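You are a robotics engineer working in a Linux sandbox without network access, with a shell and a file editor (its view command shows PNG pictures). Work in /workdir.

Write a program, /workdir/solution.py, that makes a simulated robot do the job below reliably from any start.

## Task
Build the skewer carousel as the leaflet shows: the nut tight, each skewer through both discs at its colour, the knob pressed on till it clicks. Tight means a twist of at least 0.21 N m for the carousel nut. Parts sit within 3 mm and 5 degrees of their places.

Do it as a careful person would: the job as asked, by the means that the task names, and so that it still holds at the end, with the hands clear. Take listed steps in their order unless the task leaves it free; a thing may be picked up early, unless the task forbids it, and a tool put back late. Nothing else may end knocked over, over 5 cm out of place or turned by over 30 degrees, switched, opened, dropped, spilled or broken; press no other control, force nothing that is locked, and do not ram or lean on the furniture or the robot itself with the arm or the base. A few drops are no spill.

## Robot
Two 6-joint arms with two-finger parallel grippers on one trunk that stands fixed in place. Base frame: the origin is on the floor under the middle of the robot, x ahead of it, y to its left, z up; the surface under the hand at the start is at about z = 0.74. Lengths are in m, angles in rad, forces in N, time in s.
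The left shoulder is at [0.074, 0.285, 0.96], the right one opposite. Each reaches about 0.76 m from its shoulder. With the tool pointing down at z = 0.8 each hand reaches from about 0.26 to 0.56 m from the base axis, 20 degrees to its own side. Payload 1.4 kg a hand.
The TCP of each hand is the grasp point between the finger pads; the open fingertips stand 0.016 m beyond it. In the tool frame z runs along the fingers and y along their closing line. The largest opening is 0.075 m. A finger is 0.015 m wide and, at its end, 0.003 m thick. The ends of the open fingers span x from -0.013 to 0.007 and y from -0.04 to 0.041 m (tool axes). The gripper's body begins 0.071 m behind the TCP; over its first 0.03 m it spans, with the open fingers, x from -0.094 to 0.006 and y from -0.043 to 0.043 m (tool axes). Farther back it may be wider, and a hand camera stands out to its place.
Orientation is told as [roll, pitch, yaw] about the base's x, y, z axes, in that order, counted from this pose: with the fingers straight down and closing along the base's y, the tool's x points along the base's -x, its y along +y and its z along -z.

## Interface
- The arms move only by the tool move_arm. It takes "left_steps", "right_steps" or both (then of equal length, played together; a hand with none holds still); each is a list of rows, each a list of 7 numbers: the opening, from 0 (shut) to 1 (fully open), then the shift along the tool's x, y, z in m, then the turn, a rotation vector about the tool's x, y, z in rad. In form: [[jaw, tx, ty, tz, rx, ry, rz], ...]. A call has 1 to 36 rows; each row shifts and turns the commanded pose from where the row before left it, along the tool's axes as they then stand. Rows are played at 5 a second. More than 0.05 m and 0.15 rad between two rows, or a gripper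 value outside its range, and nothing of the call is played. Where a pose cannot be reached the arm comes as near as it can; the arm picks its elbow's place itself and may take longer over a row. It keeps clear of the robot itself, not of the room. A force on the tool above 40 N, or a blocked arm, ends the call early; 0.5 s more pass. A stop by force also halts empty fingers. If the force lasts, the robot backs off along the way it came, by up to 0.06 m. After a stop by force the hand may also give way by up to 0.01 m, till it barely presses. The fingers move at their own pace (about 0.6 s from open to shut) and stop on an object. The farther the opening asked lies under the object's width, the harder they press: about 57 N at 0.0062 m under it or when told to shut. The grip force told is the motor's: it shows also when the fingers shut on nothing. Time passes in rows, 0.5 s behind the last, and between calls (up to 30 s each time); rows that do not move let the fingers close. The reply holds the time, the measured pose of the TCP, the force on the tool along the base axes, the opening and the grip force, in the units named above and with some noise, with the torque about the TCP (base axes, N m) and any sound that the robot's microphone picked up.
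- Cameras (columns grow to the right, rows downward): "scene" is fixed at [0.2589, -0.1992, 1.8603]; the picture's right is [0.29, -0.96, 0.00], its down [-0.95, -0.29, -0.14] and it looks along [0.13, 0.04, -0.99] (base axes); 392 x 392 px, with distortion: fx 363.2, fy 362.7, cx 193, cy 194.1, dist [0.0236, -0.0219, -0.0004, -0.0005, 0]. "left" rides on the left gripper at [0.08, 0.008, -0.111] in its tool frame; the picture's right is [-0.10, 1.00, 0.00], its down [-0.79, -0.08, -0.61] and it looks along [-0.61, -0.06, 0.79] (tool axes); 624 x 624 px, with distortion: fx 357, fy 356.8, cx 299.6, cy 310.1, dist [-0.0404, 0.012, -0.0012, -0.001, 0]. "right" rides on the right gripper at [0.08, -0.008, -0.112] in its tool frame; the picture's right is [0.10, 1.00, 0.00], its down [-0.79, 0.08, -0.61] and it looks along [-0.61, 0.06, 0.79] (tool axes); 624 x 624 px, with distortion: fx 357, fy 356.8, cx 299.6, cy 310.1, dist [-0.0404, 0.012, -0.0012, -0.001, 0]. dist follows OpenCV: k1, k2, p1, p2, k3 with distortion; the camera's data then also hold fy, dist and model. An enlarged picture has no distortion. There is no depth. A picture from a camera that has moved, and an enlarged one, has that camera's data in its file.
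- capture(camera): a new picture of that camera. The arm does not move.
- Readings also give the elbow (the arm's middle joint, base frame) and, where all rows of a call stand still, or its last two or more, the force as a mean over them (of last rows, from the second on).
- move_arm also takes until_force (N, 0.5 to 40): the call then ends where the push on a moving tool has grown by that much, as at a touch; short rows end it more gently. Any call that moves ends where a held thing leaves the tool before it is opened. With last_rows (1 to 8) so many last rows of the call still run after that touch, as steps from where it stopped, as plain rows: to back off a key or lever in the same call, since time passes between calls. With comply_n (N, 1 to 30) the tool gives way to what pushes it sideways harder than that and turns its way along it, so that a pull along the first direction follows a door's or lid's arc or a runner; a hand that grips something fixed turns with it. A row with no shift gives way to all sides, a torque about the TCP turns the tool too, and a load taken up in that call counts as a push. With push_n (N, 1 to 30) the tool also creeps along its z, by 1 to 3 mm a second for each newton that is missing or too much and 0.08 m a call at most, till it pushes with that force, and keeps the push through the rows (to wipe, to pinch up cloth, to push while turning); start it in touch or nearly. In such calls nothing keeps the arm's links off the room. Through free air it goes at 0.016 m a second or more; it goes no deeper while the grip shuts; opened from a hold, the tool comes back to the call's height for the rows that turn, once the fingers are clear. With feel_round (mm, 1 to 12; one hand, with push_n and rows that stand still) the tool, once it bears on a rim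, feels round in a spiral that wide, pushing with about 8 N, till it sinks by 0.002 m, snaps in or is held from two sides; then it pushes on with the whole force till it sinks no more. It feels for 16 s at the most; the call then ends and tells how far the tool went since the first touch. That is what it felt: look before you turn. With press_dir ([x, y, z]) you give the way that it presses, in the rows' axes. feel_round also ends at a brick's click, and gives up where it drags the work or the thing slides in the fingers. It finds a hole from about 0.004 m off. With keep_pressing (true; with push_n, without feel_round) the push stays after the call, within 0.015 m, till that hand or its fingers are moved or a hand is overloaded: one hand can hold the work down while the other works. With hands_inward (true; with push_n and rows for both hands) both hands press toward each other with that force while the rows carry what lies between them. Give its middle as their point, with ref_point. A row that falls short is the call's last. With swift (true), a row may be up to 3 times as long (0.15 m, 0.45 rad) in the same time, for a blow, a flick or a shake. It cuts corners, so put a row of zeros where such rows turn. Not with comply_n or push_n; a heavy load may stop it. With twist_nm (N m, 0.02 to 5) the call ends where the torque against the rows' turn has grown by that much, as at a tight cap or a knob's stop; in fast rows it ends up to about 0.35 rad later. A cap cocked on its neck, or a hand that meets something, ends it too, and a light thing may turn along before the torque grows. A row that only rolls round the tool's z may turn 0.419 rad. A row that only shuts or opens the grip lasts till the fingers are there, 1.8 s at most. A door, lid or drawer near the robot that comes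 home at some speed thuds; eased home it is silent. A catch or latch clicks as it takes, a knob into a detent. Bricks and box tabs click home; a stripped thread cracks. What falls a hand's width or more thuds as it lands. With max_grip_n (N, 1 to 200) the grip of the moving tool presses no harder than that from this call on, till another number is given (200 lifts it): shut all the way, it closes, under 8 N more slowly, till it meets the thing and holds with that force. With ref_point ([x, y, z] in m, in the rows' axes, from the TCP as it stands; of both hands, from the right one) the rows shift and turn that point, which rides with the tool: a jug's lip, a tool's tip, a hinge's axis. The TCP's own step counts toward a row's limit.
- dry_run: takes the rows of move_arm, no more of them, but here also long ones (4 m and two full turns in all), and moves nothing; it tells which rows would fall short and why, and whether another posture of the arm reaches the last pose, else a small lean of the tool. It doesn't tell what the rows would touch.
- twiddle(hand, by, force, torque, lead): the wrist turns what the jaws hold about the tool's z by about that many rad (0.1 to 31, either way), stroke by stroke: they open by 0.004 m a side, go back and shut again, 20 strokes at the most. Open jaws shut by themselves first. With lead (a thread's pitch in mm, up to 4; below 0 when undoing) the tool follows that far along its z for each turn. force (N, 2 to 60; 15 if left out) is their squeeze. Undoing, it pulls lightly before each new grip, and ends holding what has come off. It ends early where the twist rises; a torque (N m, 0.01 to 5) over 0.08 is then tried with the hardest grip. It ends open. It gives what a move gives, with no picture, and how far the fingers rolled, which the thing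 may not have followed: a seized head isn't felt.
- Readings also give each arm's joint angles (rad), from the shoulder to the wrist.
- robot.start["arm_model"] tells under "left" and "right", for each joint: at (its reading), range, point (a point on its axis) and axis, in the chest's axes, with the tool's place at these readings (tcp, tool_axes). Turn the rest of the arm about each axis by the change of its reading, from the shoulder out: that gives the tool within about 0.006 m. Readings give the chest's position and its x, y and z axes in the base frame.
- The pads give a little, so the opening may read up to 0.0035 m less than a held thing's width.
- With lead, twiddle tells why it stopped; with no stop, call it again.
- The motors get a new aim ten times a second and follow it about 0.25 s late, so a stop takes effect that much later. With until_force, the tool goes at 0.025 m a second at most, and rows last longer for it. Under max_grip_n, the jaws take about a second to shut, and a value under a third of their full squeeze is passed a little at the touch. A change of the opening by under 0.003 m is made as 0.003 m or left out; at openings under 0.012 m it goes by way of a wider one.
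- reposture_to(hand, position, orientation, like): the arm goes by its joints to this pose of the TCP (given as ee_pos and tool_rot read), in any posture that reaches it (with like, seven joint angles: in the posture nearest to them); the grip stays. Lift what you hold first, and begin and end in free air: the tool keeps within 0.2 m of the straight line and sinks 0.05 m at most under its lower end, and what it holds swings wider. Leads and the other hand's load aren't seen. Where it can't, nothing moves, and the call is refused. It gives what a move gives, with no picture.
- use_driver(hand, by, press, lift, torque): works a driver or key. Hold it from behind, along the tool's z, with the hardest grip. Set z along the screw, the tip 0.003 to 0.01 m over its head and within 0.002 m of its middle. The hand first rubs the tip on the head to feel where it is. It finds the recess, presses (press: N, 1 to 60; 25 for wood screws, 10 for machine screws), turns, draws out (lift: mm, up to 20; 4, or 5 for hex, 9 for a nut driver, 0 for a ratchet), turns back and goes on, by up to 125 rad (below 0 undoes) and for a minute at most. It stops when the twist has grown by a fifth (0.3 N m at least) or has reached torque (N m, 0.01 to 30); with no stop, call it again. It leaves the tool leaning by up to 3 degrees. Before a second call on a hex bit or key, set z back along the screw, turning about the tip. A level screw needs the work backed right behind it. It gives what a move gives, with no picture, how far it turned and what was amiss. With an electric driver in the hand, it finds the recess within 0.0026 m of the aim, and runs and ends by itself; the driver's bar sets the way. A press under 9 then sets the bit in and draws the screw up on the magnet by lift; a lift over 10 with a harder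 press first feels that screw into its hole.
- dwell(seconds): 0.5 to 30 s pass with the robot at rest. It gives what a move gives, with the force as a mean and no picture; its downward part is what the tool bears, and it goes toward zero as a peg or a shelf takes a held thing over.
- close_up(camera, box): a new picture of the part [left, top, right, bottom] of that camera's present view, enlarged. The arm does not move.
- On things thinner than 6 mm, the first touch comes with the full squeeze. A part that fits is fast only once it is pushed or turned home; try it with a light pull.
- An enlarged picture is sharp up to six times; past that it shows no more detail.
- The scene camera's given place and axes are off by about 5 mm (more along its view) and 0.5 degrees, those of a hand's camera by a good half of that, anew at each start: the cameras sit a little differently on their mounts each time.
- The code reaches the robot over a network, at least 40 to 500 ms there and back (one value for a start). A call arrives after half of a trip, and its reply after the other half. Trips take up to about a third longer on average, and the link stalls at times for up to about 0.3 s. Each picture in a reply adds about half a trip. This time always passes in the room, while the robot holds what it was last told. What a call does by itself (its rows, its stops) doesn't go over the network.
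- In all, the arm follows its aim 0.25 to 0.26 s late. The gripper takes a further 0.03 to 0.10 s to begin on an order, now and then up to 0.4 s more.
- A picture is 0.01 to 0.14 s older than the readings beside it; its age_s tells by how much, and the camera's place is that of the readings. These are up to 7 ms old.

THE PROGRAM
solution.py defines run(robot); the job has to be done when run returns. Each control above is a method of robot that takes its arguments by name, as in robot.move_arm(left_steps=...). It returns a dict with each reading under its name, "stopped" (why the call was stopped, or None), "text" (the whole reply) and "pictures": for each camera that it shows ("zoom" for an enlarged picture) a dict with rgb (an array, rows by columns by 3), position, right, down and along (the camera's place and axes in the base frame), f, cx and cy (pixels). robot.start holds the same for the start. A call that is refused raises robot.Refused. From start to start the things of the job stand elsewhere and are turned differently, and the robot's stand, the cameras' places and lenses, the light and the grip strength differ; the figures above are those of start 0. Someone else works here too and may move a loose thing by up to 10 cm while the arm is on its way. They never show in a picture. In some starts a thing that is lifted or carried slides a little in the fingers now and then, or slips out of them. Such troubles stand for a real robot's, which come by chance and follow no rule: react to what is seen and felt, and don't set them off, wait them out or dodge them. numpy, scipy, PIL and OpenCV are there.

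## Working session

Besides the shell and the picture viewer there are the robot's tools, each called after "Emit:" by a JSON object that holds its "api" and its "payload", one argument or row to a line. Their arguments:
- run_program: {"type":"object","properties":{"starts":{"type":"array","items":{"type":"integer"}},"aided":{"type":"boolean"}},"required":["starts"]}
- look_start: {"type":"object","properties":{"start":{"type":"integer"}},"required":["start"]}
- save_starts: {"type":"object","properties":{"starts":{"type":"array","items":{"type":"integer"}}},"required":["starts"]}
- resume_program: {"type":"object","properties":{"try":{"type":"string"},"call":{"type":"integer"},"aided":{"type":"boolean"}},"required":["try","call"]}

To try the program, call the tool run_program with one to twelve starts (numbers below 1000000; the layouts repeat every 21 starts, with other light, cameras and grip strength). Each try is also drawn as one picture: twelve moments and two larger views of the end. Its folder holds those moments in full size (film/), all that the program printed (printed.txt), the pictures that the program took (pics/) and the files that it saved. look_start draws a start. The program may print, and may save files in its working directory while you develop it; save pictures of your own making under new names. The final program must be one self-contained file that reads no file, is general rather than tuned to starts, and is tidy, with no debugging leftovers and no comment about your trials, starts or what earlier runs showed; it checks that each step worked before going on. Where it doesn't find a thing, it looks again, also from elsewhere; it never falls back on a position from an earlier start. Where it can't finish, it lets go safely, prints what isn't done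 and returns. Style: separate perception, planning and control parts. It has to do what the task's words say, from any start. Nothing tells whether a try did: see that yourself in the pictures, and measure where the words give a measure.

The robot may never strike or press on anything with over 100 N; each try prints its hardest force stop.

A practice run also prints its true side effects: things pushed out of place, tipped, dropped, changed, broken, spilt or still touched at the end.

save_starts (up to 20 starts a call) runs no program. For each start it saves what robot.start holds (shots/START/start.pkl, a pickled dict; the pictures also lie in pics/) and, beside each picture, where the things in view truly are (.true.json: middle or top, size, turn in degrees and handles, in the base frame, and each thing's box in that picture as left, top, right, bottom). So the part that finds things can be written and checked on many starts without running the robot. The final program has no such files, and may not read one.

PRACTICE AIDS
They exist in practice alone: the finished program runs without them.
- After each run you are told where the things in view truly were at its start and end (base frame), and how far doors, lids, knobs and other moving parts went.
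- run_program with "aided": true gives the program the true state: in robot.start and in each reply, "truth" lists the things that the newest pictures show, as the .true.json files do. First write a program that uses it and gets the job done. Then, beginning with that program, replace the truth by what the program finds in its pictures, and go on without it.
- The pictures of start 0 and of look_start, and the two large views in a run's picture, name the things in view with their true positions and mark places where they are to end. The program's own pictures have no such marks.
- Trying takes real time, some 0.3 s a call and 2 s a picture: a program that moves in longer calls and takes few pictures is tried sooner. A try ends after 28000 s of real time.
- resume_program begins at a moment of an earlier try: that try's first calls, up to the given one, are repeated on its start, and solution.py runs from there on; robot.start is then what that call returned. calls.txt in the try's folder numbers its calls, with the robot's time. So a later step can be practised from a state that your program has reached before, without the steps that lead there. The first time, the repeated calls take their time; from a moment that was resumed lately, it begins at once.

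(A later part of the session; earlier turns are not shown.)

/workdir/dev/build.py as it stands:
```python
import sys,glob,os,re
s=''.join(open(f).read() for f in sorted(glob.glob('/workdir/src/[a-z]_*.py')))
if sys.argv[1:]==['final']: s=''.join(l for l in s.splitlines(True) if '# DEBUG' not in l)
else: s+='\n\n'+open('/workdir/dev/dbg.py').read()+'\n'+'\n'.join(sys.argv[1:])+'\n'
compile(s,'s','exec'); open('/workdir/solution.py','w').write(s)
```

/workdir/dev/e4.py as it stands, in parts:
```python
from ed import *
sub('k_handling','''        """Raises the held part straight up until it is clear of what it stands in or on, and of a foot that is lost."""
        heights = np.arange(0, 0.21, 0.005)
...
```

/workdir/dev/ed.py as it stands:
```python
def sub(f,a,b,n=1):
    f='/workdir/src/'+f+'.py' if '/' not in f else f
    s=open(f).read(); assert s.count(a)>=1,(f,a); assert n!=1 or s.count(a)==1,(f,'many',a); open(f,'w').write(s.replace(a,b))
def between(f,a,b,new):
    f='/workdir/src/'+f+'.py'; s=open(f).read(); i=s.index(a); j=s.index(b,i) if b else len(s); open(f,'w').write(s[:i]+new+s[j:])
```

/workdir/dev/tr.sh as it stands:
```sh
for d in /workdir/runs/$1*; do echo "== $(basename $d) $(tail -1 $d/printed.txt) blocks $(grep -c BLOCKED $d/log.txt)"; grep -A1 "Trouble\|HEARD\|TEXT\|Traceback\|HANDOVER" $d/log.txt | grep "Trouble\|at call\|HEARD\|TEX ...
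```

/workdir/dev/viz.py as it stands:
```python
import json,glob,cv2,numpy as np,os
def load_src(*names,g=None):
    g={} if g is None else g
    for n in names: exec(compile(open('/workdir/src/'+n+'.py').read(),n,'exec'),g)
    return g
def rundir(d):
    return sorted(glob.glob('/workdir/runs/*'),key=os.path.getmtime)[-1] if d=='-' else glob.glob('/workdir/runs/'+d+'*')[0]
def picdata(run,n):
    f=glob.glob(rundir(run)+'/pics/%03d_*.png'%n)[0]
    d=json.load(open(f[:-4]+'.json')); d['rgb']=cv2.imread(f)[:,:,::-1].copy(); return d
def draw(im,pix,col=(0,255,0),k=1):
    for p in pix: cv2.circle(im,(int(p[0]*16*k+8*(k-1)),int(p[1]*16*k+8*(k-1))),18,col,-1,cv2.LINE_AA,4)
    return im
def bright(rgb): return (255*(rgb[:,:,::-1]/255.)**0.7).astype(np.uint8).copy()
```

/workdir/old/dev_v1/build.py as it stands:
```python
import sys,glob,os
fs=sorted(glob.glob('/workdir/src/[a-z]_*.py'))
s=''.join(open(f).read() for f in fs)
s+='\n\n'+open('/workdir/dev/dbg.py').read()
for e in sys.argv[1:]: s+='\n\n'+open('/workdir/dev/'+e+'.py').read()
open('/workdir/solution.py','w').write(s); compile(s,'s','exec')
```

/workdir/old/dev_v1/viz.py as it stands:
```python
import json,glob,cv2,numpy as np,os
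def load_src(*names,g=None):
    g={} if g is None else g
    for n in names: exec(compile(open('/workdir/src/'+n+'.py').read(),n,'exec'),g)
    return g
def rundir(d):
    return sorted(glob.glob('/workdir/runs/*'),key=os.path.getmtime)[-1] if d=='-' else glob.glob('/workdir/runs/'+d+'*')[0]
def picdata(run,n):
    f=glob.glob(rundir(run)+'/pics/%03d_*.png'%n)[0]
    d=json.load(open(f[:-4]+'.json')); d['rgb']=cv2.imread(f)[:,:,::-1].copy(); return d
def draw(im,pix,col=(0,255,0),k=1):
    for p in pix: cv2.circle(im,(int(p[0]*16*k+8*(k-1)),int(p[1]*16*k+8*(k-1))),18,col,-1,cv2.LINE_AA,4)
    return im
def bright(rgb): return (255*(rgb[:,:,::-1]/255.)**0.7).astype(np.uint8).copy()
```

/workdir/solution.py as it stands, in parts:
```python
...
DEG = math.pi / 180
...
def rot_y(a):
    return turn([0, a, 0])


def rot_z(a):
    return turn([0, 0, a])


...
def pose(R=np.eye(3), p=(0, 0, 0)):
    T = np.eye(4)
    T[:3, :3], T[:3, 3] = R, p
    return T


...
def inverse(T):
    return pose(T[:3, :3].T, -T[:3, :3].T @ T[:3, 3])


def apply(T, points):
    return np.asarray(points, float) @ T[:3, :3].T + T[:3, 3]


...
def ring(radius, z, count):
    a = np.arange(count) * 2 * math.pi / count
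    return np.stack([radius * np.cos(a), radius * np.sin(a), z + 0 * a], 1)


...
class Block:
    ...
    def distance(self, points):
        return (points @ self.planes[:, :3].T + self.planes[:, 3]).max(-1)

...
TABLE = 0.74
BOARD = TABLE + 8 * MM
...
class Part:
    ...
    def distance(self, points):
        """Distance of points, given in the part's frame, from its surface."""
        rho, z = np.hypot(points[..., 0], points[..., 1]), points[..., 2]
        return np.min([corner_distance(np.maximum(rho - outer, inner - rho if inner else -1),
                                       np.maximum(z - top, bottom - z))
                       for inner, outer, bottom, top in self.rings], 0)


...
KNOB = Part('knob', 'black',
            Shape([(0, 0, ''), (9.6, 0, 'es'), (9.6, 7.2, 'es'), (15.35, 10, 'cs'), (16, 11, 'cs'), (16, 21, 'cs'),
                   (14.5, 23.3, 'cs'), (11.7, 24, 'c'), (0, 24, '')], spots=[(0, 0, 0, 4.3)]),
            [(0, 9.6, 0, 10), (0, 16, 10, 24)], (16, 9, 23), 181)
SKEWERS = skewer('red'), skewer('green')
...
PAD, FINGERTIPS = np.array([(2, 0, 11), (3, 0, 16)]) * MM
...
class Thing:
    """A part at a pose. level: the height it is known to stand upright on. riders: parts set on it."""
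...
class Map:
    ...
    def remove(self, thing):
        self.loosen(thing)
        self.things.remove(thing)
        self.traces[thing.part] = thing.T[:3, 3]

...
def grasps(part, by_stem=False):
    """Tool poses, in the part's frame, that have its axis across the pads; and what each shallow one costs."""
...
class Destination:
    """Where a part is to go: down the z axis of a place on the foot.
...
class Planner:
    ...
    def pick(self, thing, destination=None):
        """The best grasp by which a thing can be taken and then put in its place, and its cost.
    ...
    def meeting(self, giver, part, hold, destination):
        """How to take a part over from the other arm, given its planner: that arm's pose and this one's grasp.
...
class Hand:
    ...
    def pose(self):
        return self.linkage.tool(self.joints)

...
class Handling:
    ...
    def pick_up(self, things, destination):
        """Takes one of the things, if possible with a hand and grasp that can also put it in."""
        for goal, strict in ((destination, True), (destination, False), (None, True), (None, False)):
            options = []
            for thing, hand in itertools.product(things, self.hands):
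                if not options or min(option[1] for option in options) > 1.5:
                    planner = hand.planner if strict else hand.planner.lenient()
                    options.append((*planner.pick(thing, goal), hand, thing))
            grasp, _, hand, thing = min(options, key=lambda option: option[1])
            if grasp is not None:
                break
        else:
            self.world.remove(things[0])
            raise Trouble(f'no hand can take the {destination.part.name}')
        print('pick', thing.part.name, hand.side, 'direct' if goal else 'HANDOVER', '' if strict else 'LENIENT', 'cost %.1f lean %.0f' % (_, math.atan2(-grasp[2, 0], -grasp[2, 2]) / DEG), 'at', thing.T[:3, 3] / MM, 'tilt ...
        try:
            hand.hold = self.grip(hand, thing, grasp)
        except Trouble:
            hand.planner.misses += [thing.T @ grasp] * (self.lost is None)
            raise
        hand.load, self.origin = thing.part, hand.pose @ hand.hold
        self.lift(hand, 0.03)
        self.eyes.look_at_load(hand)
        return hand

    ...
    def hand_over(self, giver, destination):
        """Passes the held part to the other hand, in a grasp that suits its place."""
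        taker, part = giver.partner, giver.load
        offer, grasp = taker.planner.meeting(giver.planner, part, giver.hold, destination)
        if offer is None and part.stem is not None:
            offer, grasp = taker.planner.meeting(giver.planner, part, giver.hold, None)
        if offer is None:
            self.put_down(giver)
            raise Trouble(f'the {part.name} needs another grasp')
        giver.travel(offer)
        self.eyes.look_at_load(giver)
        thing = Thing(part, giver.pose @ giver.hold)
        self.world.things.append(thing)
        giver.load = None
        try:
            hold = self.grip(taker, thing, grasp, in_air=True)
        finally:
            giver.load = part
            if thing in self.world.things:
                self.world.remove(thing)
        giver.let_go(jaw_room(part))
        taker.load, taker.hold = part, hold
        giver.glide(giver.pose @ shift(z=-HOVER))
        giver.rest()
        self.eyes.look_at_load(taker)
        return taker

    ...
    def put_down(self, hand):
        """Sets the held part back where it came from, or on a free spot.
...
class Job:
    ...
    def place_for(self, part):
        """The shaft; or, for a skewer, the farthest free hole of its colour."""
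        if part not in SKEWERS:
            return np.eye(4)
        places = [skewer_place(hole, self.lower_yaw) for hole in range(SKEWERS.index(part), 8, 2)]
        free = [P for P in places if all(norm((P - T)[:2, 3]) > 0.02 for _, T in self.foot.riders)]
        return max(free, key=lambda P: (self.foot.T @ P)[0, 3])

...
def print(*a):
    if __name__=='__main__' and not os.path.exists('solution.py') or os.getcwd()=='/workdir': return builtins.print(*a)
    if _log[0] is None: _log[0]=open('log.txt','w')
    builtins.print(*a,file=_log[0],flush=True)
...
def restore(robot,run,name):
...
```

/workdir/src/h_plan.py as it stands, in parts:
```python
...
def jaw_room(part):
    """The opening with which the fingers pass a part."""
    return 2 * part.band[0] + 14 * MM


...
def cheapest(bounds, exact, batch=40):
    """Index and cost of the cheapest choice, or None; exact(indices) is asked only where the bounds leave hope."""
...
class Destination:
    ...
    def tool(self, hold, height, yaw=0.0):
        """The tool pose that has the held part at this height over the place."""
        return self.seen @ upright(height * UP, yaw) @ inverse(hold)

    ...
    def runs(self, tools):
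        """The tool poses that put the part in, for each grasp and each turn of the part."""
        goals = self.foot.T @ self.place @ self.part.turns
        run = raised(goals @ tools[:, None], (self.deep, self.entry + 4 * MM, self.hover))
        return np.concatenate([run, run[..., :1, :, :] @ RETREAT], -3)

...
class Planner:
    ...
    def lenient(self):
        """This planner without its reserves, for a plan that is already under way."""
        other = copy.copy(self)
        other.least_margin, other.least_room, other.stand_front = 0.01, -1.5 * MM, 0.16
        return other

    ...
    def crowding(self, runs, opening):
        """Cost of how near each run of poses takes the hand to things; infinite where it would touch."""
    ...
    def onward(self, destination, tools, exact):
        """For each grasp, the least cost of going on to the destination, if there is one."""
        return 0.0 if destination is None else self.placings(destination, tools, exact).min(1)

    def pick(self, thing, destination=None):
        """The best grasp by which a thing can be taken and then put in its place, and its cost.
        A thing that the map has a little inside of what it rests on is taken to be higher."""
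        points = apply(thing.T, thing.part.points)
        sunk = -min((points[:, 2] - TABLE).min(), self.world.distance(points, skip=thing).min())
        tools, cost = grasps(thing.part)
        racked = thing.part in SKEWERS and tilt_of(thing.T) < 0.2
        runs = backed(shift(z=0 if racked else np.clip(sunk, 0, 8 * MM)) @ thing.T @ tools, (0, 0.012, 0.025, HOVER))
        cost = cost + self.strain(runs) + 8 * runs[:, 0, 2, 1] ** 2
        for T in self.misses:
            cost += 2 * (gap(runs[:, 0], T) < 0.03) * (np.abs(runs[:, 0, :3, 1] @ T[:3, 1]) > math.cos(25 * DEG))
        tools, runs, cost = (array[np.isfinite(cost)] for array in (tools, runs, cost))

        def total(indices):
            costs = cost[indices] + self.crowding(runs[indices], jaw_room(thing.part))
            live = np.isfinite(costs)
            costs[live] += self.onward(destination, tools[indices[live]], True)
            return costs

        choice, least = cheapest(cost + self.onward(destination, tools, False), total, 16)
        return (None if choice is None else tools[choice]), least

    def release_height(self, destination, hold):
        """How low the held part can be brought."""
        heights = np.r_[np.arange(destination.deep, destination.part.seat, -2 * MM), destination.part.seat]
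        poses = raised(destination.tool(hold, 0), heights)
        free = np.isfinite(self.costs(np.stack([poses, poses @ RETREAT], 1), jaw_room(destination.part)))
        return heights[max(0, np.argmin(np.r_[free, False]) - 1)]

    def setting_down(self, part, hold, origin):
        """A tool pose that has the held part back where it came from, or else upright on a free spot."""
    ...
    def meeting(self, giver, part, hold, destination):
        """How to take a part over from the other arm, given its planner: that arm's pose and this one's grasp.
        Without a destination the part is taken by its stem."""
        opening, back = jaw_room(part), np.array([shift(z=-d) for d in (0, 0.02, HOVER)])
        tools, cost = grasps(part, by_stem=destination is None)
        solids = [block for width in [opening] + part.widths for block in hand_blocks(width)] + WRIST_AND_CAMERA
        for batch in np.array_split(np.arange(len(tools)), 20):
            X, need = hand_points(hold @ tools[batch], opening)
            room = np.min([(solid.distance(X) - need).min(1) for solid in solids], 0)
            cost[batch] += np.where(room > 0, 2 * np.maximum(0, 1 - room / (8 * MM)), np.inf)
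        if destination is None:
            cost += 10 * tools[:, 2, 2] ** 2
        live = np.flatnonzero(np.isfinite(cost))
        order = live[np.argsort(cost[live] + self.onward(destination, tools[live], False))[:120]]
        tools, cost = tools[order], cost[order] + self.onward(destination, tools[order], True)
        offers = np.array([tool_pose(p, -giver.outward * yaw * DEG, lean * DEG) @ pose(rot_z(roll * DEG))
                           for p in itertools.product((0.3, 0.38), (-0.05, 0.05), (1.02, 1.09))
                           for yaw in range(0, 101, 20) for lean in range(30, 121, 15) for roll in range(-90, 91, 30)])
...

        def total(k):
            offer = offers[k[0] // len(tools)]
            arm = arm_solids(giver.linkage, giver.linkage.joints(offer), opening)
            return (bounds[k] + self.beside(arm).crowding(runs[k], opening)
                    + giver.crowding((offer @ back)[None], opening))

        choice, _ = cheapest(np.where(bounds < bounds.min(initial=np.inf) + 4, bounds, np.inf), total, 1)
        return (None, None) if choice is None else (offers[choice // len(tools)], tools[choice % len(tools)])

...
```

```bash
cd /workdir; n=$(grep -n "^pick knob" runs/079_start3018/log.txt | head -1 | cut -d: -f1); tail -n +$n runs/079_start3018/log.txt | grep -v "travel off\|sink off" | head -44 | cut -c1-190; grep -h "needs another grasp\|sits badly" runs/*/log.txt runs/*/printed.txt | sort | uniq -c; grep -c "HANDOVER" runs/0[4-7]*/log.txt | grep -v ":0" | tr '\n' ' '
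```

```text
pick knob right HANDOVER  cost 0.3 lean 95 at [ 637.2 -181.9  744.3] tilt 55
  [193 c798 r] look knob 0.62 tilt 55.0 at [ 646.1 -179.2  750.6] change [-0.1  1.4 -0.8] [0.4 0.2 0.4]
  [194 c800 r] look knob 0.59 tilt 55.5 at [ 646.1 -177.7  750.4] change [-0.1  2.4 -0.5] [-0.1  0.6  0.8]
    c806 r shut off [1.1 0.3 0.4] rot 0.3 F [4.4 0.5 0.2] Mz 0.00 gap 30.6
  [195 c808 r] load knob 0.78 tilt 55.3 at [ 645.9 -177.8  778.7] change [-1.1 -0.1 -0.1] [ 0.   0.2 -0. ]
  [196 c809 r] load knob 0.78 tilt 55.3 at [ 646.  -177.8  778.8] change [-0. -0. -0.] [0. 0. 0.]
ROUTE knob nodes 2 rows 5 from [ 637.  -178.9  776.3] to [ 637.7 -178.9  804.6] min x 637 max z 805
Trouble at "put the knob on": the knob needs another grasp
   at call 818 hand_over < make_ready < install < attempt
pick knob right HANDOVER  cost 0.2 lean 95 at [ 638.1 -178.9  747.8] tilt 55
  [197 c824 r] look knob 0.15 tilt 51.3 at [ 647.7 -182.6  757.1] change [-2.2 -5.   0.7] [-0.4 -3.6 -1.3]
Trouble at "put the knob on": the knob is not where it was
   at call 824 sight < grip < pick_up < install < attempt
  [198 c835 r] first knob 0.74 tilt 90.4 at [ 659.4 -177.4  753. ]
   pairs knob 90 0.74 0.74 | knob 81 0.60 0.50 | knob 35 0.51 0.16 | short spacer 56 0.43 0.19
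   believe low -3 hue 1.00 apart 0.6 0.4
  [199 c837 r] found knob 0.75 tilt 90.4 at [ 659.5 -177.4  753. ]
  [200 c837 r] found knob 0.73 tilt 90.7 at [ 659.7 -177.6  752.5]
pick knob right HANDOVER  cost 0.2 lean 135 at [ 647.9 -179.5  752.7] tilt 91
  [201 c839 r] look knob 0.75 tilt 90.6 at [ 659.4 -176.8  753.1] change [-0.7  0.7 -0.1] [-0.  -0.   0.2]
  [202 c841 r] look knob 0.68 tilt 90.7 at [ 658.7 -176.9  752.8] change [-0.2  0.5 -0.8] [0.  0.1 0.1]
    c847 r shut off [ 0.5 -0.3 -0.2] rot 0.3 F [-2.7 -0.8  0.6] Mz 0.00 gap 30.4
  [203 c849 r] slid knob 0.71 tilt 90.7 at [ 659.8 -177.7  781.2] change [-3.2 -0.4  1.2] [-0.   0.2  0.1]
ROUTE knob nodes 2 rows 45 from [ 646.9 -175.9  787.9] to [ 299.8  -50.  1081.2] min x 300 max z 1081
  [204 c852 r] load knob 0.70 tilt 45.4 at [ 304.3  -44.6 1088.9] change [-0.   0.  -0.1] [ 0.1 -0.   0. ]
  [205 c854 l] look knob 0.82 tilt 44.6 at [ 305.8  -44.8 1088.3] change [ 1.1 -1.4 -0.9] [ 0.6 -0.8  0.1]
  [206 c856 l] look knob 0.79 tilt 46.1 at [ 305.4  -44.7 1088.4] change [-0.6  0.3  0. ] [-0.1  1.6 -0. ]
    c863 l shut off [-0.  -0.5 -0.3] rot 0.3 F [-3.6  2.4 -0.5] Mz -0.05 gap 30.4
  [207 c868 l] load knob 0.82 tilt 45.8 at [ 306.8  -46.  1088.2] change [-0.3 -1.  -0.8] [-0.6 -0.1 -0. ]
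ROUTE knob nodes 2 rows 8 from [ 308.6  -50.1 1065.8] to [371.   29.1 951.9] min x 309 max z 1066
  [208 c871 l] look foot 0.64 tilt 0.2 err [ 3.6  6.8 -0.8] yaw 1.2 true tilt 0 change [ 0.1 -0.6 -0.9] [-0.1 -0.  -0.1]
  [209 c872 l] load knob 0.88 tilt 0.4 at [370.8  29.3 964.5] change [-0.1  0.1  0.2] [-0.3 -0.2  0. ]
    c876 l gate off [ 0.3 -0.3 -0.6] rot 0.2 F [-1.1  2.   0. ] Mz 0.00 gap 30.4
  [210 c878 l] look foot 0.66 tilt 0.3 err [ 3.8  6.7 -0.5] yaw 1.3 true tilt 0 change [ 0.1 -0.5 -0.4] [-0.2  0.   0.1]
  [211 c879 l] load knob 0.84 tilt 0.1 at [371.   29.  945.8] change [-0.  0.  0.] [-0.1 -0.   0. ]
    c880 l gate off [ 0.3 -0.2 -0.4] rot 0.3 F [ 0.2 -0.6  1.2] Mz 0.01 gap 30.4
release at 181.2 planned 181.0 seat 181.0
  [212 c886 l] look foot 0.77 tilt 0.3 err [3.7 7.2 7.5] yaw 1.3 true tilt 0 change [-0.3  0.5  0.1] [0.1 0.1 0. ]
  [213 c887 l] rider knob 0.77 tilt 0.1 at [371.6  29.  933.3] change [ 0.5 -0.   0.4] [-0.1 -0.4  0. ]
DONE 19 put the knob on call 887 t=1421 real 930
press right lean 20
  [214 c891 r] look foot 0.74 tilt 0.5 err [3.7 6.1 7.2] yaw 1.4 true tilt 0 change [-0.7 -1.4 -0.3] [-0.3  0.3  0.1]
    c898 r press off [0.3 0.1 2.5] rot 0.3 F [-3.2 -3.4  0.7] Mz -0.01 gap 0.0
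    c899 r press off [ 0.2 -0.2  1.8] rot 0.3 F [-2.1 -1.6  3.8] Mz -0.06 gap 0.0
      1 Trouble at "put the knob on": the knob needs another grasp
runs/042_start24/log.txt:1 runs/055_start42/log.txt:1 runs/056_start55/log.txt:2 runs/070_start35/log.txt:1 runs/078_start3007/log.txt:1 runs/079_start3018/log.txt:3 
```

```bash
cd /workdir; cat > /tmp/m1.py <<'E'
from solution import *
import time
job=restore(None,'079_start3018',18)
thing=[t for t in job.world.things if t.part is KNOB][0]; d=Destination(KNOB,job.foot)
left,right=job.hands
g,c=right.planner.pick(thing,None); print(g[:3,3]*1000,math.atan2(-g[2,0],-g[2,2])/DEG,c, 'axis',thing.T[:3,2])
tools,cost=grasps(KNOB)
seen=set()
for T,c in zip(tools[::36],cost[::36]):
    lean=round(math.atan2(-T[2,0],-T[2,2])/DEG)
    if c>0 or lean%15!=5: continue
    t=time.time(); o,gr=left.planner.meeting(right.planner,KNOB,inverse(T),d)
    print(lean,'pad z %.1f'%(apply(T,PAD)[2]*1000),None if o is None else round(math.atan2(-gr[2,0],-gr[2,2])/DEG),'%.1fs'%(time.time()-t))
E
python3 - < /tmp/m1.py
```

```text
[-11.   -1.9  16.9] 95.0 0.31612051285632714 axis [0.8 0.1 0.6]
-175 pad z 15.0 30 2.4s
-160 pad z 13.0 30 2.2s
-145 pad z 11.5 30 2.2s
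-130 pad z 10.7 15 2.1s
-115 pad z 10.5 15 2.2s
-100 pad z 11.1 15 2.1s
-85 pad z 20.6 25 1.3s
-70 pad z 21.4 15 0.9s
-55 pad z 21.4 None 0.9s
-40 pad z 20.8 None 0.9s
-25 pad z 19.5 None 0.9s
-10 pad z 17.7 None 0.9s
5 pad z 16.6 None 0.9s
20 pad z 17.4 None 1.0s
35 pad z 17.9 None 0.9s
50 pad z 17.9 None 0.9s
65 pad z 17.4 None 1.0s
80 pad z 16.5 None 0.9s
95 pad z 15.9 None 0.9s
110 pad z 14.9 25 1.0s
125 pad z 14.2 25 1.8s
140 pad z 14.1 25 2.3s
155 pad z 14.4 25 2.3s
170 pad z 15.1 25 2.3s
```

```bash
cd /workdir; cp solution.py /tmp/sol_old.py; cd dev; python3 - <<'E'
from ed import *
sub('h_plan','''    def pick(self, thing, destination=None):
        """The best grasp by which a thing can be taken and then put in its place, and its cost.
        A thing that the map has a little inside of what it rests on is taken to be higher."""
''','''    def pick(self, thing, destination, taker=None):
        """The best grasp by which a thing can be taken and then put in its place, and its cost; or, given the
        other arm's planner, one from which that arm can take it over.
        A thing that the map has a little inside of what it rests on is taken to be higher."""
''')
between('h_plan','''        tools, runs, cost = (array[np.isfinite(cost)] for array in (tools, runs, cost))
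''','''        return (None if choice is None else tools[choice]), least''','''        tools, runs, cost = (array[np.isfinite(cost)] for array in (tools, runs, cost))
        meetings = {}

        def passing(tool):
            lean_and_depth = tuple(tool[2].round(4))
            if lean_and_depth not in meetings:
                meetings[lean_and_depth] = taker.meeting(self, thing.part, inverse(tool), destination)[0]
            return 20 if meetings[lean_and_depth] is None else 0

        def total(indices):
            costs = cost[indices] + self.crowding(runs[indices], jaw_room(thing.part))
            live = np.isfinite(costs)
            free = tools[indices[live]]
            costs[live] += [passing(tool) for tool in free] if taker else self.onward(destination, free, True)
            return costs

        bounds, batch = (cost, 1) if taker else (cost + self.onward(destination, tools, False), 16)
        choice, least = cheapest(bounds, total, batch)
''')
sub('h_plan','''        Without a destination the part is taken by its stem."""''','''        Without a destination, or where no grasp suits it, a part that has a stem is taken by that."""''')
sub('h_plan','''            cost[batch] += np.where(room > 0, 2 * np''','''            cost[batch] += np.where(room > self.least_room, 2 * np''')
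sub('h_plan','''        return (None, None) if choice is None else (offers[choice''','''        if choice is None and destination is not None and part.stem is not None:
            return self.meeting(giver, part, hold, None)
        return (None, None) if choice is None else (offers[choice''')
sub('k_handling','''        for goal, strict in ((destination, True), (destination, False), (None, True), (None, False)):
''','''        for direct, strict in itertools.product((True, False), repeat=2):
''')
sub('k_handling','''                    options.append((*planner.pick(thing, goal), hand, thing))
''','''                    taker = None if direct else hand.partner.planner
                    options.append((*planner.pick(thing, destination, taker), hand, thing))
''')
sub('k_handling',"'direct' if goal else 'HANDOVER'","'direct' if direct else 'HANDOVER'")
between('k_handling','''        offer, grasp = taker.planner.meeting(giver.planner, part, giver.hold, destination)
''','''            self.put_down(giver)''','''        for planner in (taker.planner, taker.planner.lenient()):
            offer, grasp = planner.meeting(giver.planner, part, giver.hold, destination)
            if offer is not None:
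                break
        else:
''')
E
cd ..; grep -n "least_margin, self.least_room\|least_room =" src/h_plan.py; python3 dev/build.py MAX_FAILS=14
cat > /tmp/m2.py <<'E'
from solution import *
import time,sys
rng=np.random.default_rng(int(sys.argv[1]))
for part,cp in eval(sys.argv[2]):
  job=restore(None,'079_start3018',cp); W=job.world
  for t in [t for t in W.things if t.part is part][:1]: W.things.remove(t)
  d=Destination(part,job.foot,job.place_for(part)); out=[]
  for trial in range(9):
    while True:
        p=np.array([rng.uniform(.3,.66),rng.uniform(-.45,.52),0])
        if W.distance(p+[0,0,BOARD+.01],fixtures=False)>0.05+part.shape.height/2 and W.distance(p+[0,0,BOARD+.012]+ring(.04,0,8)).min()>0: break
    tilt=rng.choice({'knob':[55,90,180],'nut':[90,180,60]}.get(part.name,[93 if part in SKEWERS else 90]))
    if part in SKEWERS: tilt=87
    T=pose(rot_z(rng.uniform(0,6.28))@rot_y(tilt*DEG)); level=BOARD if W.distance(p+[0,0,BOARD-.004])<0 else TABLE
    T[:3,3]=p-apply(T,part.middle)*[1,1,0]; T[2,3]=level-apply(T,part.points)[:,2].min()
    thing=Thing(part,T); W.things.append(thing); t0=time.time(); r='NONE'
    for direct,strict in itertools.product((True,False),repeat=2):
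        o=[(*(h.planner if strict else h.planner.lenient()).pick(thing,d,None if direct else h.partner.planner),h) for h in job.hands]
        g,c,h=min(o,key=lambda x:x[1])
        if g is not None: r='%s%s %s%d c%.0f'%('D' if direct else 'H','' if strict else 'len',h.side[0],round(math.atan2(-g[2,0],-g[2,2])/DEG),c); break
    W.things.remove(thing); out.append('%d@%.2f,%.2f %s %.0fs'%(tilt,p[0],p[1],r,time.time()-t0))
  print(part.name,' | '.join(out),flush=True)
E
(timeout 560 python3 - 1 "[(KNOB,18),(SHORT_SPACER,2),(SKEWERS[0],11)]" < /tmp/m2.py > /tmp/o1 2>&1 &  timeout 560 python3 - 2 "[(NUT,7),(COLLAR,6),(LONG_SPACER,4),(KNOB,18)]" < /tmp/m2.py > /tmp/o2 2>&1; wait); cat /tmp/o1 /tmp/o2
```

```text
179:        self.least_margin, self.least_room, self.stand_front = 0.07, 0.0, 0.173
Traceback (most recent call last):
  File "<stdin>", line 22, in <module>
TypeError: print() got an unexpected keyword argument 'flush'
Traceback (most recent call last):
  File "<stdin>", line 22, in <module>
TypeError: print() got an unexpected keyword argument 'flush'
```

```bash
cd /workdir; sed -i 's/,flush=True//' /tmp/m2.py; (timeout 560 python3 -u - 1 "[(KNOB,18),(SHORT_SPACER,2),(SKEWERS[0],11)]" < /tmp/m2.py > /tmp/o1 2>&1 &  timeout 560 python3 -u - 2 "[(NUT,7),(COLLAR,6),(LONG_SPACER,4),(KNOB,18)]" < /tmp/m2.py > /tmp/o2 2>&1; wait); cat /tmp/o1 /tmp/o2
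```

```text
knob 55@0.48,0.47 D l55 c3 0s | 55@0.60,-0.05 D l25 c3 0s | 180@0.31,0.28 H r-140 c0 5s | 90@0.58,-0.16 H r-70 c0 3s | 55@0.37,-0.20 D r30 c1 0s | 180@0.47,0.50 H l-175 c0 2s | 180@0.56,0.07 H r-140 c0 5s | 55@0.65,0.05 H r105 c0 4s | 90@0.52,0.30 H l105 c0 3s
short spacer 90@0.47,-0.39 D r50 c1 0s | 90@0.61,0.13 D l60 c3 0s | 90@0.60,0.04 H l-55 c0 3s | 90@0.61,0.40 H l-65 c0 1s | 90@0.40,-0.44 D r50 c1 0s | 90@0.40,-0.24 D r-115 c2 0s | 90@0.59,0.48 H l120 c0 1s | 90@0.30,-0.20 D r-120 c2 0s | 90@0.54,-0.03 D r-115 c3 0s
red skewer 87@0.53,0.34 Dlen l60 c5 0s | 87@0.39,0.29 H l-100 c1 4s | 87@0.60,0.25 H l-75 c1 3s | 87@0.65,0.30 NONE 2s | 87@0.57,0.13 H l120 c0 4s | 87@0.48,0.31 Dlen l60 c5 0s | 87@0.58,0.06 H r135 c2 4s | 87@0.41,0.37 H l80 c0 3s | 87@0.65,0.16 NONE 3s
nut 180@0.39,-0.16 H l-155 c0 4s | 60@0.52,0.26 D l35 c2 0s | 90@0.32,-0.18 H r-105 c0 3s | 180@0.54,-0.04 H l-145 c0 4s | 180@0.65,0.21 H l-145 c0 2s | 180@0.62,0.30 H l-140 c0 2s | 180@0.63,0.01 H r-135 c0 4s | 60@0.34,-0.25 H l110 c0 7s | 180@0.54,0.37 H l-170 c0 2s
brass collar 90@0.49,0.13 H l95 c0 2s | 90@0.46,0.42 H l-90 c0 1s | 90@0.60,0.03 Dlen l-110 c5 0s | 90@0.31,0.23 D l-120 c3 0s | 90@0.62,0.36 H l-60 c0 1s | 90@0.65,0.12 D l-115 c5 0s | 90@0.45,-0.26 D r60 c3 0s | 90@0.34,-0.43 D r60 c3 0s | 90@0.48,0.15 H l-90 c0 2s
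long spacer 90@0.64,0.28 H l-65 c0 2s | 90@0.55,0.09 H l105 c0 2s | 90@0.41,0.45 D l-135 c2 0s | 90@0.30,-0.16 H r70 c0 3s | 90@0.46,-0.14 Dlen l-130 c3 0s | 90@0.49,-0.44 D r-135 c2 0s | 90@0.40,0.43 H l80 c0 2s | 90@0.32,-0.25 H r-110 c0 3s | 90@0.54,0.43 D l-135 c2 0s
knob 90@0.59,-0.40 H r110 c0 1s | 180@0.59,0.35 H l-160 c0 2s | 90@0.45,0.50 H l-90 c0 2s | 90@0.65,-0.41 H r-70 c2 7s | 180@0.50,-0.17 H l-135 c0 5s | 180@0.30,0.43 H l160 c0 3s | 180@0.65,0.47 H l-145 c0 2s | 90@0.53,-0.10 H r105 c0 2s | 180@0.53,0.22 H l-175 c0 3s
```

```bash
cd /workdir; grep "DONE 18" runs/079_start3018/log.txt; python3 dev/build.py MAX_FAILS=6 "RESUME=('079_start3018',18)"
```

```text
DONE 18 put green skewer 4 in call 795 t=1297 real 837
```

Emit:
{"api": "resume_program", "payload": {
  "try": "079_start3018",
  "call": 795,
  "aided": true
}}

```text
start 3018: the program ran to its end; ended at 1415 s after 70 calls; force stops 0; side effects: none; picture: runs/080_start3018/film.png
truly, at the start (base frame, m): carousel foot middle [0.423, 0.035, 0.835], turned -178.0 degrees; drip pan middle [0.41, -0.198, 0.758], turned 166.0 degrees; short spacer middle [0.451, 0.41, 0.756], turned -6.0 degrees; silver skewer disc middle [0.569, 0.256, 0.758], turned -107.0 degrees; long spacer middle [0.531, 0.442, 0.778], turned 125.0 degrees; black skewer disc middle [0.382, 0.259, 0.758], turned -89.0 degrees; brass collar middle [0.302, 0.444, 0.753], turned 167.0 degrees; red skewer middle [0.34, -0.329, 0.809], turned -90.0 degrees; green skewer middle [0.412, -0.329, 0.809], turned -90.0 degrees; red skewer middle [0.376, -0.329, 0.809], turned -90.0 degrees; green skewer middle [0.52, -0.329, 0.809], turned -90.0 degrees; red skewer middle [0.448, -0.329, 0.809],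 turned -90.0 degrees; green skewer middle [0.556, -0.329, 0.809], turned -90.0 degrees; red skewer middle [0.484, -0.329, 0.809], turned -90.0 degrees; green skewer middle [0.592, -0.329, 0.809], turned -90.0 degrees; carousel nut middle [0.558, -0.114, 0.755], turned -131.0 degrees
truly, at the end (base frame, m): carousel foot middle [0.367, 0.022, 0.835], turned 179.0 degrees; drip pan middle [0.367, 0.022, 0.762], turned 180.0 degrees; short spacer middle [0.367, 0.022, 0.78], turned -90.0 degrees; silver skewer disc middle [0.367, 0.022, 0.798], turned 179.0 degrees; long spacer middle [0.367, 0.022, 0.838], turned 89.0 degrees; black skewer disc middle [0.367, 0.022, 0.878], turned -91.0 degrees; brass collar middle [0.367, 0.022, 0.895], turned -1.0 degrees; red skewer middle [0.366, -0.035, 0.833], turned -45.0 degrees; green skewer middle [0.326, -0.017, 0.833], turned -45.0 degrees; red skewer middle [0.31, 0.023, 0.833], turned -30.0 degrees; green skewer middle [0.405, -0.019, 0.833], turned -45.0 degrees; red skewer middle [0.367, 0.077, 0.833], turned -30.0 degrees; green skewer middle [0.329, 0.063, 0.833], turned -29.0 degrees; red skewer middle [0.423, 0.022, 0.833], turned -60.0 degrees; green skewer middle [0.407, 0.06, 0.833], turned -45.0 degrees; carousel nut middle [0.367, 0.022, 0.909], turned -141.0 degrees
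steps done 20 fails 0 calls 865 real 659 cpu 10 MB 252
```

```bash
cd /workdir; grep "^pick\|HEARD\|Trouble\|DONE\|rider" runs/080_start3018/log.txt | cut -c1-150; cp -r src src_bak_081; python3 dev/build.py MAX_FAILS=14; python3 - <<'E'
print([(s,s%21) for s in (3024,3025,3026,3027,3029,3030,3031,3032,3033,3035,3038)])
E
```

```text
pick knob right HANDOVER  cost 0.3 lean 105 at [ 637.2 -181.9  744.3] tilt 55
  [13 c844 l] rider knob 0.76 tilt 0.5 at [370.8  29.4 933.6] change [-0.1  0.3  0.9] [-0.3 -0.  -0. ]
DONE 19 put the knob on call 844 t=1373 real 634
   HEARD snap at call 859 t=1402
DONE 20 press the knob till it clicks call 862 t=1406 real 655
[(3024, 0), (3025, 1), (3026, 2), (3027, 3), (3029, 5), (3030, 6), (3031, 7), (3032, 8), (3033, 9), (3035, 11), (3038, 14)]
```

Emit:
{"api": "run_program", "payload": {
  "starts": [3024,3026,3027,3029,3030],
  "aided": true
}}

```text
start 3024: the program ran to its end; ended at 1485 s after 910 calls; force stops 0; side effects: none; picture: runs/081_start3024/film.png
truly, at the start (base frame, m): carousel foot middle [0.462, -0.052, 0.835], turned -88.0 degrees; drip pan middle [0.411, -0.295, 0.758], turned 16.0 degrees; short spacer middle [0.496, 0.338, 0.756], turned -105.0 degrees; silver skewer disc middle [0.564, 0.169, 0.758], turned -86.0 degrees; long spacer middle [0.619, 0.296, 0.778], turned -16.0 degrees; black skewer disc middle [0.393, 0.171, 0.758], turned 16.0 degrees; brass collar middle [0.315, 0.294, 0.755], turned 178.0 degrees; red skewer middle [0.338, -0.435, 0.809], turned -87.0 degrees; green skewer middle [0.41, -0.432, 0.809], turned -87.0 degrees; red skewer middle [0.374, -0.434, 0.809], turned -87.0 degrees; green skewer middle [0.517, -0.427, 0.809], turned -87.0 degrees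; red skewer middle [0.446, -0.43, 0.809], turned -87.0 degrees; green skewer middle [0.553, -0.425, 0.809], turned -87.0 degrees; red skewer middle [0.481, -0.429, 0.809], turned -87.0 degrees; green skewer middle [0.589, -0.424, 0.809], turned -87.0 degrees; carousel nut middle [0.55, -0.273, 0.755], turned 122.0 degrees
truly, at the end (base frame, m): carousel foot middle [0.366, -0.031, 0.835], turned -87.0 degrees; drip pan middle [0.366, -0.031, 0.762], turned 3.0 degrees; short spacer middle [0.366, -0.031, 0.78], turned -177.0 degrees; silver skewer disc middle [0.366, -0.031, 0.798], turned -87.0 degrees; black skewer disc middle [0.366, -0.031, 0.878], turned 3.0 degrees; brass collar middle [0.366, -0.031, 0.895], turned -178.0 degrees; red skewer middle [0.369, -0.088, 0.833], turned -25.0 degrees; green skewer middle [0.407, -0.068, 0.833], turned -41.0 degrees; red skewer middle [0.363, 0.024, 0.833], turned 5.0 degrees; green skewer middle [0.324, 0.006, 0.833], turned -25.0 degrees; red skewer middle [0.422, -0.028, 0.833], turned -45.0 degrees; green skewer middle [0.403, 0.01, 0.833], turned -26.0 degrees; red skewer middle [0.31, -0.035, 0.833], turned -25.0 degrees; green skewer middle [0.328, -0.074, 0.833], turned -40.0 degrees; carousel nut middle [0.366, -0.031, 0.909], turned 142.0 degrees; lifting knob middle [0.366, -0.031, 0.933], turned 171.0 degrees
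steps done 20 fails 0 calls 910 real 1142 cpu 114 MB 529

start 3026: the program ran to its end; ended at 1541 s after 966 calls; force stops 0; side effects: none; picture: runs/081_start3026/film.png
truly, at the start (base frame, m): carousel foot middle [0.505, 0.136, 0.835], turned 6.0 degrees; drip pan middle [0.399, -0.089, 0.758], turned -90.0 degrees; short spacer middle [0.379, 0.47, 0.756], turned 173.0 degrees; silver skewer disc middle [0.525, 0.34, 0.758], turned -91.0 degrees; long spacer middle [0.6, 0.442, 0.778], turned -131.0 degrees; black skewer disc middle [0.359, 0.342, 0.758], turned -91.0 degrees; brass collar middle [0.348, 0.536, 0.752], turned 47.0 degrees; red skewer middle [0.337, -0.237, 0.809], turned -90.0 degrees; green skewer middle [0.409, -0.236, 0.809], turned -90.0 degrees; red skewer middle [0.373, -0.236, 0.809], turned -90.0 degrees; green skewer middle [0.517, -0.236, 0.809], turned -90.0 degrees; red skewer middle [0.445, -0.236, 0.809], turned -90.0 degrees; green skewer middle [0.553, -0.235, 0.809], turned -90.0 degrees; red skewer middle [0.481, -0.236, 0.809], turned -90.0 degrees; green skewer middle [0.589, -0.235, 0.809], turned -90.0 degrees; carousel nut middle [0.591, -0.054, 0.755], turned 143.0 degrees
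truly, at the end (base frame, m): carousel foot middle [0.362, 0.103, 0.835], turned 5.0 degrees; drip pan middle [0.362, 0.103, 0.762], turned -85.0 degrees; short spacer middle [0.362, 0.103, 0.78], turned 94.0 degrees; silver skewer disc middle [0.362, 0.103, 0.798], turned -86.0 degrees; black skewer disc middle [0.362, 0.103, 0.878], turned -175.0 degrees; brass collar middle [0.362, 0.103, 0.895], turned -86.0 degrees; red skewer middle [0.417, 0.108, 0.833], turned -41.0 degrees; green skewer middle [0.405, 0.066, 0.833], turned -72.0 degrees; red skewer middle [0.358, 0.159, 0.833], turned -57.0 degrees; green skewer middle [0.399, 0.144, 0.833], turned -56.0 degrees; red skewer middle [0.368, 0.047, 0.833], turned -56.0 degrees; green skewer middle [0.321, 0.139, 0.833], turned -42.0 degrees; red skewer middle [0.307, 0.098, 0.833], turned -41.0 degrees; green skewer middle [0.326, 0.059, 0.833], turned -41.0 degrees; carousel nut middle [0.362, 0.103, 0.909], turned 122.0 degrees; lifting knob middle [0.362, 0.103, 0.933], turned -102.0 degrees
steps done 20 fails 1 calls 966 real 1165 cpu 116 MB 522

start 3027: the program ran to its end; ended at 1498 s after 898 calls; force stops 0; side effects: none; picture: runs/081_start3027/film.png
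truly, at the start (base frame, m): carousel foot middle [0.435, 0.004, 0.835], turned -85.0 degrees; drip pan middle [0.436, -0.227, 0.758], turned 117.0 degrees; short spacer middle [0.473, 0.334, 0.756], turned 177.0 degrees; silver skewer disc middle [0.543, 0.226, 0.758], turned -87.0 degrees; long spacer middle [0.597, 0.381, 0.778], turned 112.0 degrees; black skewer disc middle [0.352, 0.225, 0.758], turned -177.0 degrees; brass collar middle [0.372, 0.398, 0.755], turned -39.0 degrees; red skewer middle [0.344, -0.364, 0.809], turned -93.0 degrees; green skewer middle [0.416, -0.367, 0.809], turned -93.0 degrees; red skewer middle [0.38, -0.365, 0.809], turned -93.0 degrees; green skewer middle [0.524, -0.373, 0.809], turned -93.0 degrees; red skewer middle [0.452, -0.369, 0.809], turned -93.0 degrees; green skewer middle [0.56, -0.375, 0.809], turned -93.0 degrees; red skewer middle [0.488, -0.371, 0.809], turned -93.0 degrees; green skewer middle [0.596, -0.377, 0.809], turned -93.0 degrees; carousel nut middle [0.622, -0.215, 0.755], turned -1.0 degrees
truly, at the end (base frame, m): carousel foot middle [0.387, 0.005, 0.835], turned -84.0 degrees; drip pan middle [0.387, 0.005, 0.762], turned 96.0 degrees; short spacer middle [0.387, 0.005, 0.78], turned 96.0 degrees; silver skewer disc middle [0.387, 0.005, 0.798], turned -84.0 degrees; long spacer middle [0.387, 0.005, 0.838], turned 95.0 degrees; black skewer disc middle [0.387, 0.005, 0.878], turned -175.0 degrees; brass collar middle [0.387, 0.005, 0.895], turned -85.0 degrees; red skewer middle [0.392, -0.05, 0.833], turned -44.0 degrees; green skewer middle [0.431, -0.031, 0.833], turned -44.0 degrees; red skewer middle [0.383, 0.061, 0.833], turned -14.0 degrees; green skewer middle [0.344, 0.041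, 0.833], turned -29.0 degrees; red skewer middle [0.444, 0.009, 0.833], turned -44.0 degrees; green skewer middle [0.424, 0.048, 0.833], turned -29.0 degrees; red skewer middle [0.333, 0.001, 0.833], turned -29.0 degrees; green skewer middle [0.351, -0.038, 0.833], turned -28.0 degrees; carousel nut middle [0.387, 0.005, 0.909], turned 8.0 degrees
steps done 20 fails 0 calls 898 real 1170 cpu 114 MB 513

start 3029: the program ran to its end; ended at 1598 s after 1005 calls; force stops 0; side effects: none; picture: runs/081_start3029/film.png
truly, at the start (base frame, m): carousel foot middle [0.472, 0.022, 0.835], turned -89.0 degrees; drip pan middle [0.384, -0.214, 0.758], turned -6.0 degrees; short spacer middle [0.305, 0.438, 0.748], turned 68.0 degrees; silver skewer disc middle [0.544, 0.242, 0.758], turned -99.0 degrees; long spacer middle [0.602, 0.36, 0.778], turned 53.0 degrees; black skewer disc middle [0.38, 0.267, 0.758], turned -99.0 degrees; brass collar middle [0.407, 0.379, 0.755], turned 97.0 degrees; red skewer middle [0.345, -0.354, 0.809], turned -89.0 degrees; green skewer middle [0.417, -0.352, 0.809], turned -89.0 degrees; red skewer middle [0.381, -0.353, 0.809], turned -89.0 degrees; green skewer middle [0.524, -0.35, 0.809], turned -89.0 degrees; red skewer middle [0.452, -0.351, 0.809], turned -89.0 degrees; green skewer middle [0.56, -0.349, 0.809], turned -89.0 degrees; red skewer middle [0.488, -0.351, 0.809], turned -89.0 degrees; green skewer middle [0.596, -0.348, 0.809], turned -89.0 degrees; carousel nut middle [0.614, -0.137, 0.755], turned 27.0 degrees
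truly, at the end (base frame, m): carousel foot middle [0.379, -0.002, 0.835], turned -91.0 degrees; drip pan middle [0.379, -0.002, 0.762], turned -1.0 degrees; silver skewer disc middle [0.379, -0.002, 0.798], turned -91.0 degrees; long spacer middle [0.379, -0.002, 0.838], turned -1.0 degrees; black skewer disc middle [0.379, -0.002, 0.878], turned -92.0 degrees; brass collar middle [0.379, -0.002, 0.895], turned -1.0 degrees; red skewer middle [0.323, -0.001, 0.833], turned -31.0 degrees; green skewer middle [0.417, -0.044, 0.833], turned -46.0 degrees; red skewer middle [0.377, -0.059, 0.833], turned -31.0 degrees; green skewer middle [0.337, -0.041, 0.833], turned -39.0 degrees; red skewer middle [0.382, 0.054, 0.833], turned -31.0 degrees; green skewer middle [0.42, 0.035, 0.833], turned -42.0 degrees; red skewer middle [0.434, -0.005, 0.833], turned -62.0 degrees; green skewer middle [0.34, 0.038, 0.833], turned -32.0 degrees; carousel nut middle [0.379, -0.002, 0.909], turned 30.0 degrees; lifting knob middle [0.379, -0.002, 0.933], turned -80.0 degrees
steps done 20 fails 0 calls 1005 real 1206 cpu 118 MB 536

start 3030: the program ran to its end; ended at 2393 s after 1410 calls; force stops 0; side effects: none; picture: runs/081_start3030/film.png
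truly, at the start (base frame, m): carousel foot middle [0.512, 0.146, 0.835], turned -85.0 degrees; drip pan middle [0.394, -0.108, 0.758], turned -88.0 degrees; short spacer middle [0.427, 0.551, 0.756], turned 27.0 degrees; silver skewer disc middle [0.565, 0.384, 0.758], turned -85.0 degrees; long spacer middle [0.621, 0.53, 0.778], turned -178.0 degrees; black skewer disc middle [0.395, 0.387, 0.758], turned 11.0 degrees; brass collar middle [0.371, 0.531, 0.755], turned -9.0 degrees; red skewer middle [0.337, -0.257, 0.809], turned -88.0 degrees; green skewer middle [0.409, -0.254, 0.809], turned -88.0 degrees; red skewer middle [0.373, -0.256, 0.809], turned -88.0 degrees; green skewer middle [0.516, -0.25, 0.809], turned -88.0 degrees; red skewer middle [0.445, -0.253, 0.809], turned -88.0 degrees; green skewer middle [0.552, -0.248, 0.809], turned -88.0 degrees; red skewer middle [0.481, -0.251, 0.809], turned -88.0 degrees; green skewer middle [0.588, -0.247, 0.809], turned -88.0 degrees; carousel nut middle [0.595, -0.092, 0.755], turned 69.0 degrees
truly, at the end (base frame, m): carousel foot middle [0.4, 0.001, 0.838], turned -82.0 degrees; drip pan middle [0.401, -0.001, 0.765], turned -81.0 degrees; short spacer middle [0.401, 0.0, 0.783], turned -81.0 degrees; silver skewer disc middle [0.401, 0.0, 0.801], turned -172.0 degrees; long spacer middle [0.4, 0.002, 0.841], turned 98.0 degrees; black skewer disc middle [0.4, 0.003, 0.881], turned -82.0 degrees; brass collar middle [0.4, 0.003, 0.898], turned -82.0 degrees; red skewer middle [0.344, -0.007, 0.836], turned -2.0 degrees; green skewer middle [0.354, 0.035, 0.834], turned 1.0 degrees; red skewer middle [0.392, 0.058, 0.834], turned -19.0 degrees; green skewer middle [0.366, -0.043, 0.837], turned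 -30.0 degrees; red skewer middle [0.407, -0.054, 0.838], turned -32.0 degrees; green skewer middle [0.433, 0.046, 0.835], turned -14.0 degrees; red skewer middle [0.455, 0.009, 0.836], turned -32.0 degrees; green skewer middle [0.445, -0.031, 0.838], turned -33.0 degrees; carousel nut middle [0.4, 0.004, 0.912], turned 43.0 degrees
steps done 20 fails 12 calls 1410 real 1812 cpu 224 MB 508
```

```bash
cd /workdir; bash dev/tr.sh 081_start3026; bash dev/tr.sh 081_start3030 150; grep -n "^haul\|^DONE" runs/081_start3030/log.txt | cut -c1-110
```

```text
== 081_start3026 steps done 20 fails 1 calls 966 real 1165 cpu 116 MB 522 blocks 3
Trouble at "put the nut on": the nut is not where it was
   at call 365 sight < grip < pick_up < install < attempt
   HEARD snap at call 961 t=1530
== 081_start3030 steps done 20 fails 12 calls 1410 real 1812 cpu 224 MB 508 blocks 6
Trouble at "put the drip pan on": the drip pan is not where it was
   at call 235 sight < grip < pick_up < install < attempt
Trouble at "put the drip pan on": the drip pan is not where it was
   at call 310 sight < grip < pick_up < install < attempt
Trouble at "put the nut on": the nut is not where it was
   at call 551 sight < grip < pick_up < install < attempt
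Trouble at "tighten the nut": the fingers missed the nut
   at call 708 take_hold < run < tighten < attempt
Trouble at "put red skewer 1 in": the red skewer is not where it was
   at call 744 sight < grip < pick_up < install < attempt
Trouble at "put red skewer 1 in": the red skewer is not where it was
   at call 751 sight < grip < pick_up < install < attempt
Trouble at "put red skewer 1 in": the red skewer is not where it was
   at call 758 sight < grip < pick_up < install < attempt
Trouble at "put red skewer 1 in": the red skewer is not where it was
   at call 765 sight < grip < pick_up < install < attempt
Trouble at "put green skewer 1 in": the green skewer is not where it was
   at call 1061 sight < grip < pick_up < install < attempt
Trouble at "put green skewer 1 in": the green skewer is not where it was
   at call 1066 sight < grip < pick_up < install < attempt
Trouble at "put green skewer 1 in": the green skewer is not where it was
   at call 1071 sight < grip < pick_up < install < attempt
Trouble at "put green skewer 1 in": the green skewer is not where it was
   at call 1076 sight < grip < pick_up < install < attempt
   HEARD snap at call 1406 t=2382
215:DONE 1 find the parts call 201 t=537 real 309
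216:haul left [566.3 106.6] [386.3   6.6]
241:haul right [433.4  31.2] [393.4   1.2]
337:DONE 2 put the drip pan on call 372 t=864 real 507
362:DONE 3 put the short spacer on call 409 t=911 real 541
390:DONE 4 put the silver disc on call 445 t=956 real 577
417:DONE 5 put the long spacer on call 483 t=1005 real 618
440:DONE 6 put the black disc on call 514 t=1043 real 648
465:DONE 7 put the brass collar on call 547 t=1084 real 684
510:DONE 8 put the nut on call 606 t=1176 real 749
541:DONE 9 tighten the nut call 738 t=1463 real 1066
545:DONE 10 find the holes call 742 t=1469 real 1070
695:DONE 11 put red skewer 1 in call 911 t=1782 real 1283
725:DONE 12 put red skewer 2 in call 949 t=1825 real 1326
755:DONE 13 put red skewer 3 in call 993 t=1877 real 1377
803:DONE 14 put red skewer 4 in call 1058 t=1950 real 1440
932:DONE 15 put green skewer 1 in call 1198 t=2151 real 1591
962:DONE 16 put green skewer 2 in call 1241 t=2198 real 1636
994:DONE 17 put green skewer 3 in call 1291 t=2249 real 1688
1022:DONE 18 put green skewer 4 in call 1327 t=2292 real 1734
1066:DONE 19 put the knob on call 1392 t=2355 real 1792
1078:DONE 20 press the knob till it clicks call 1409 t=2386 real 1809
```

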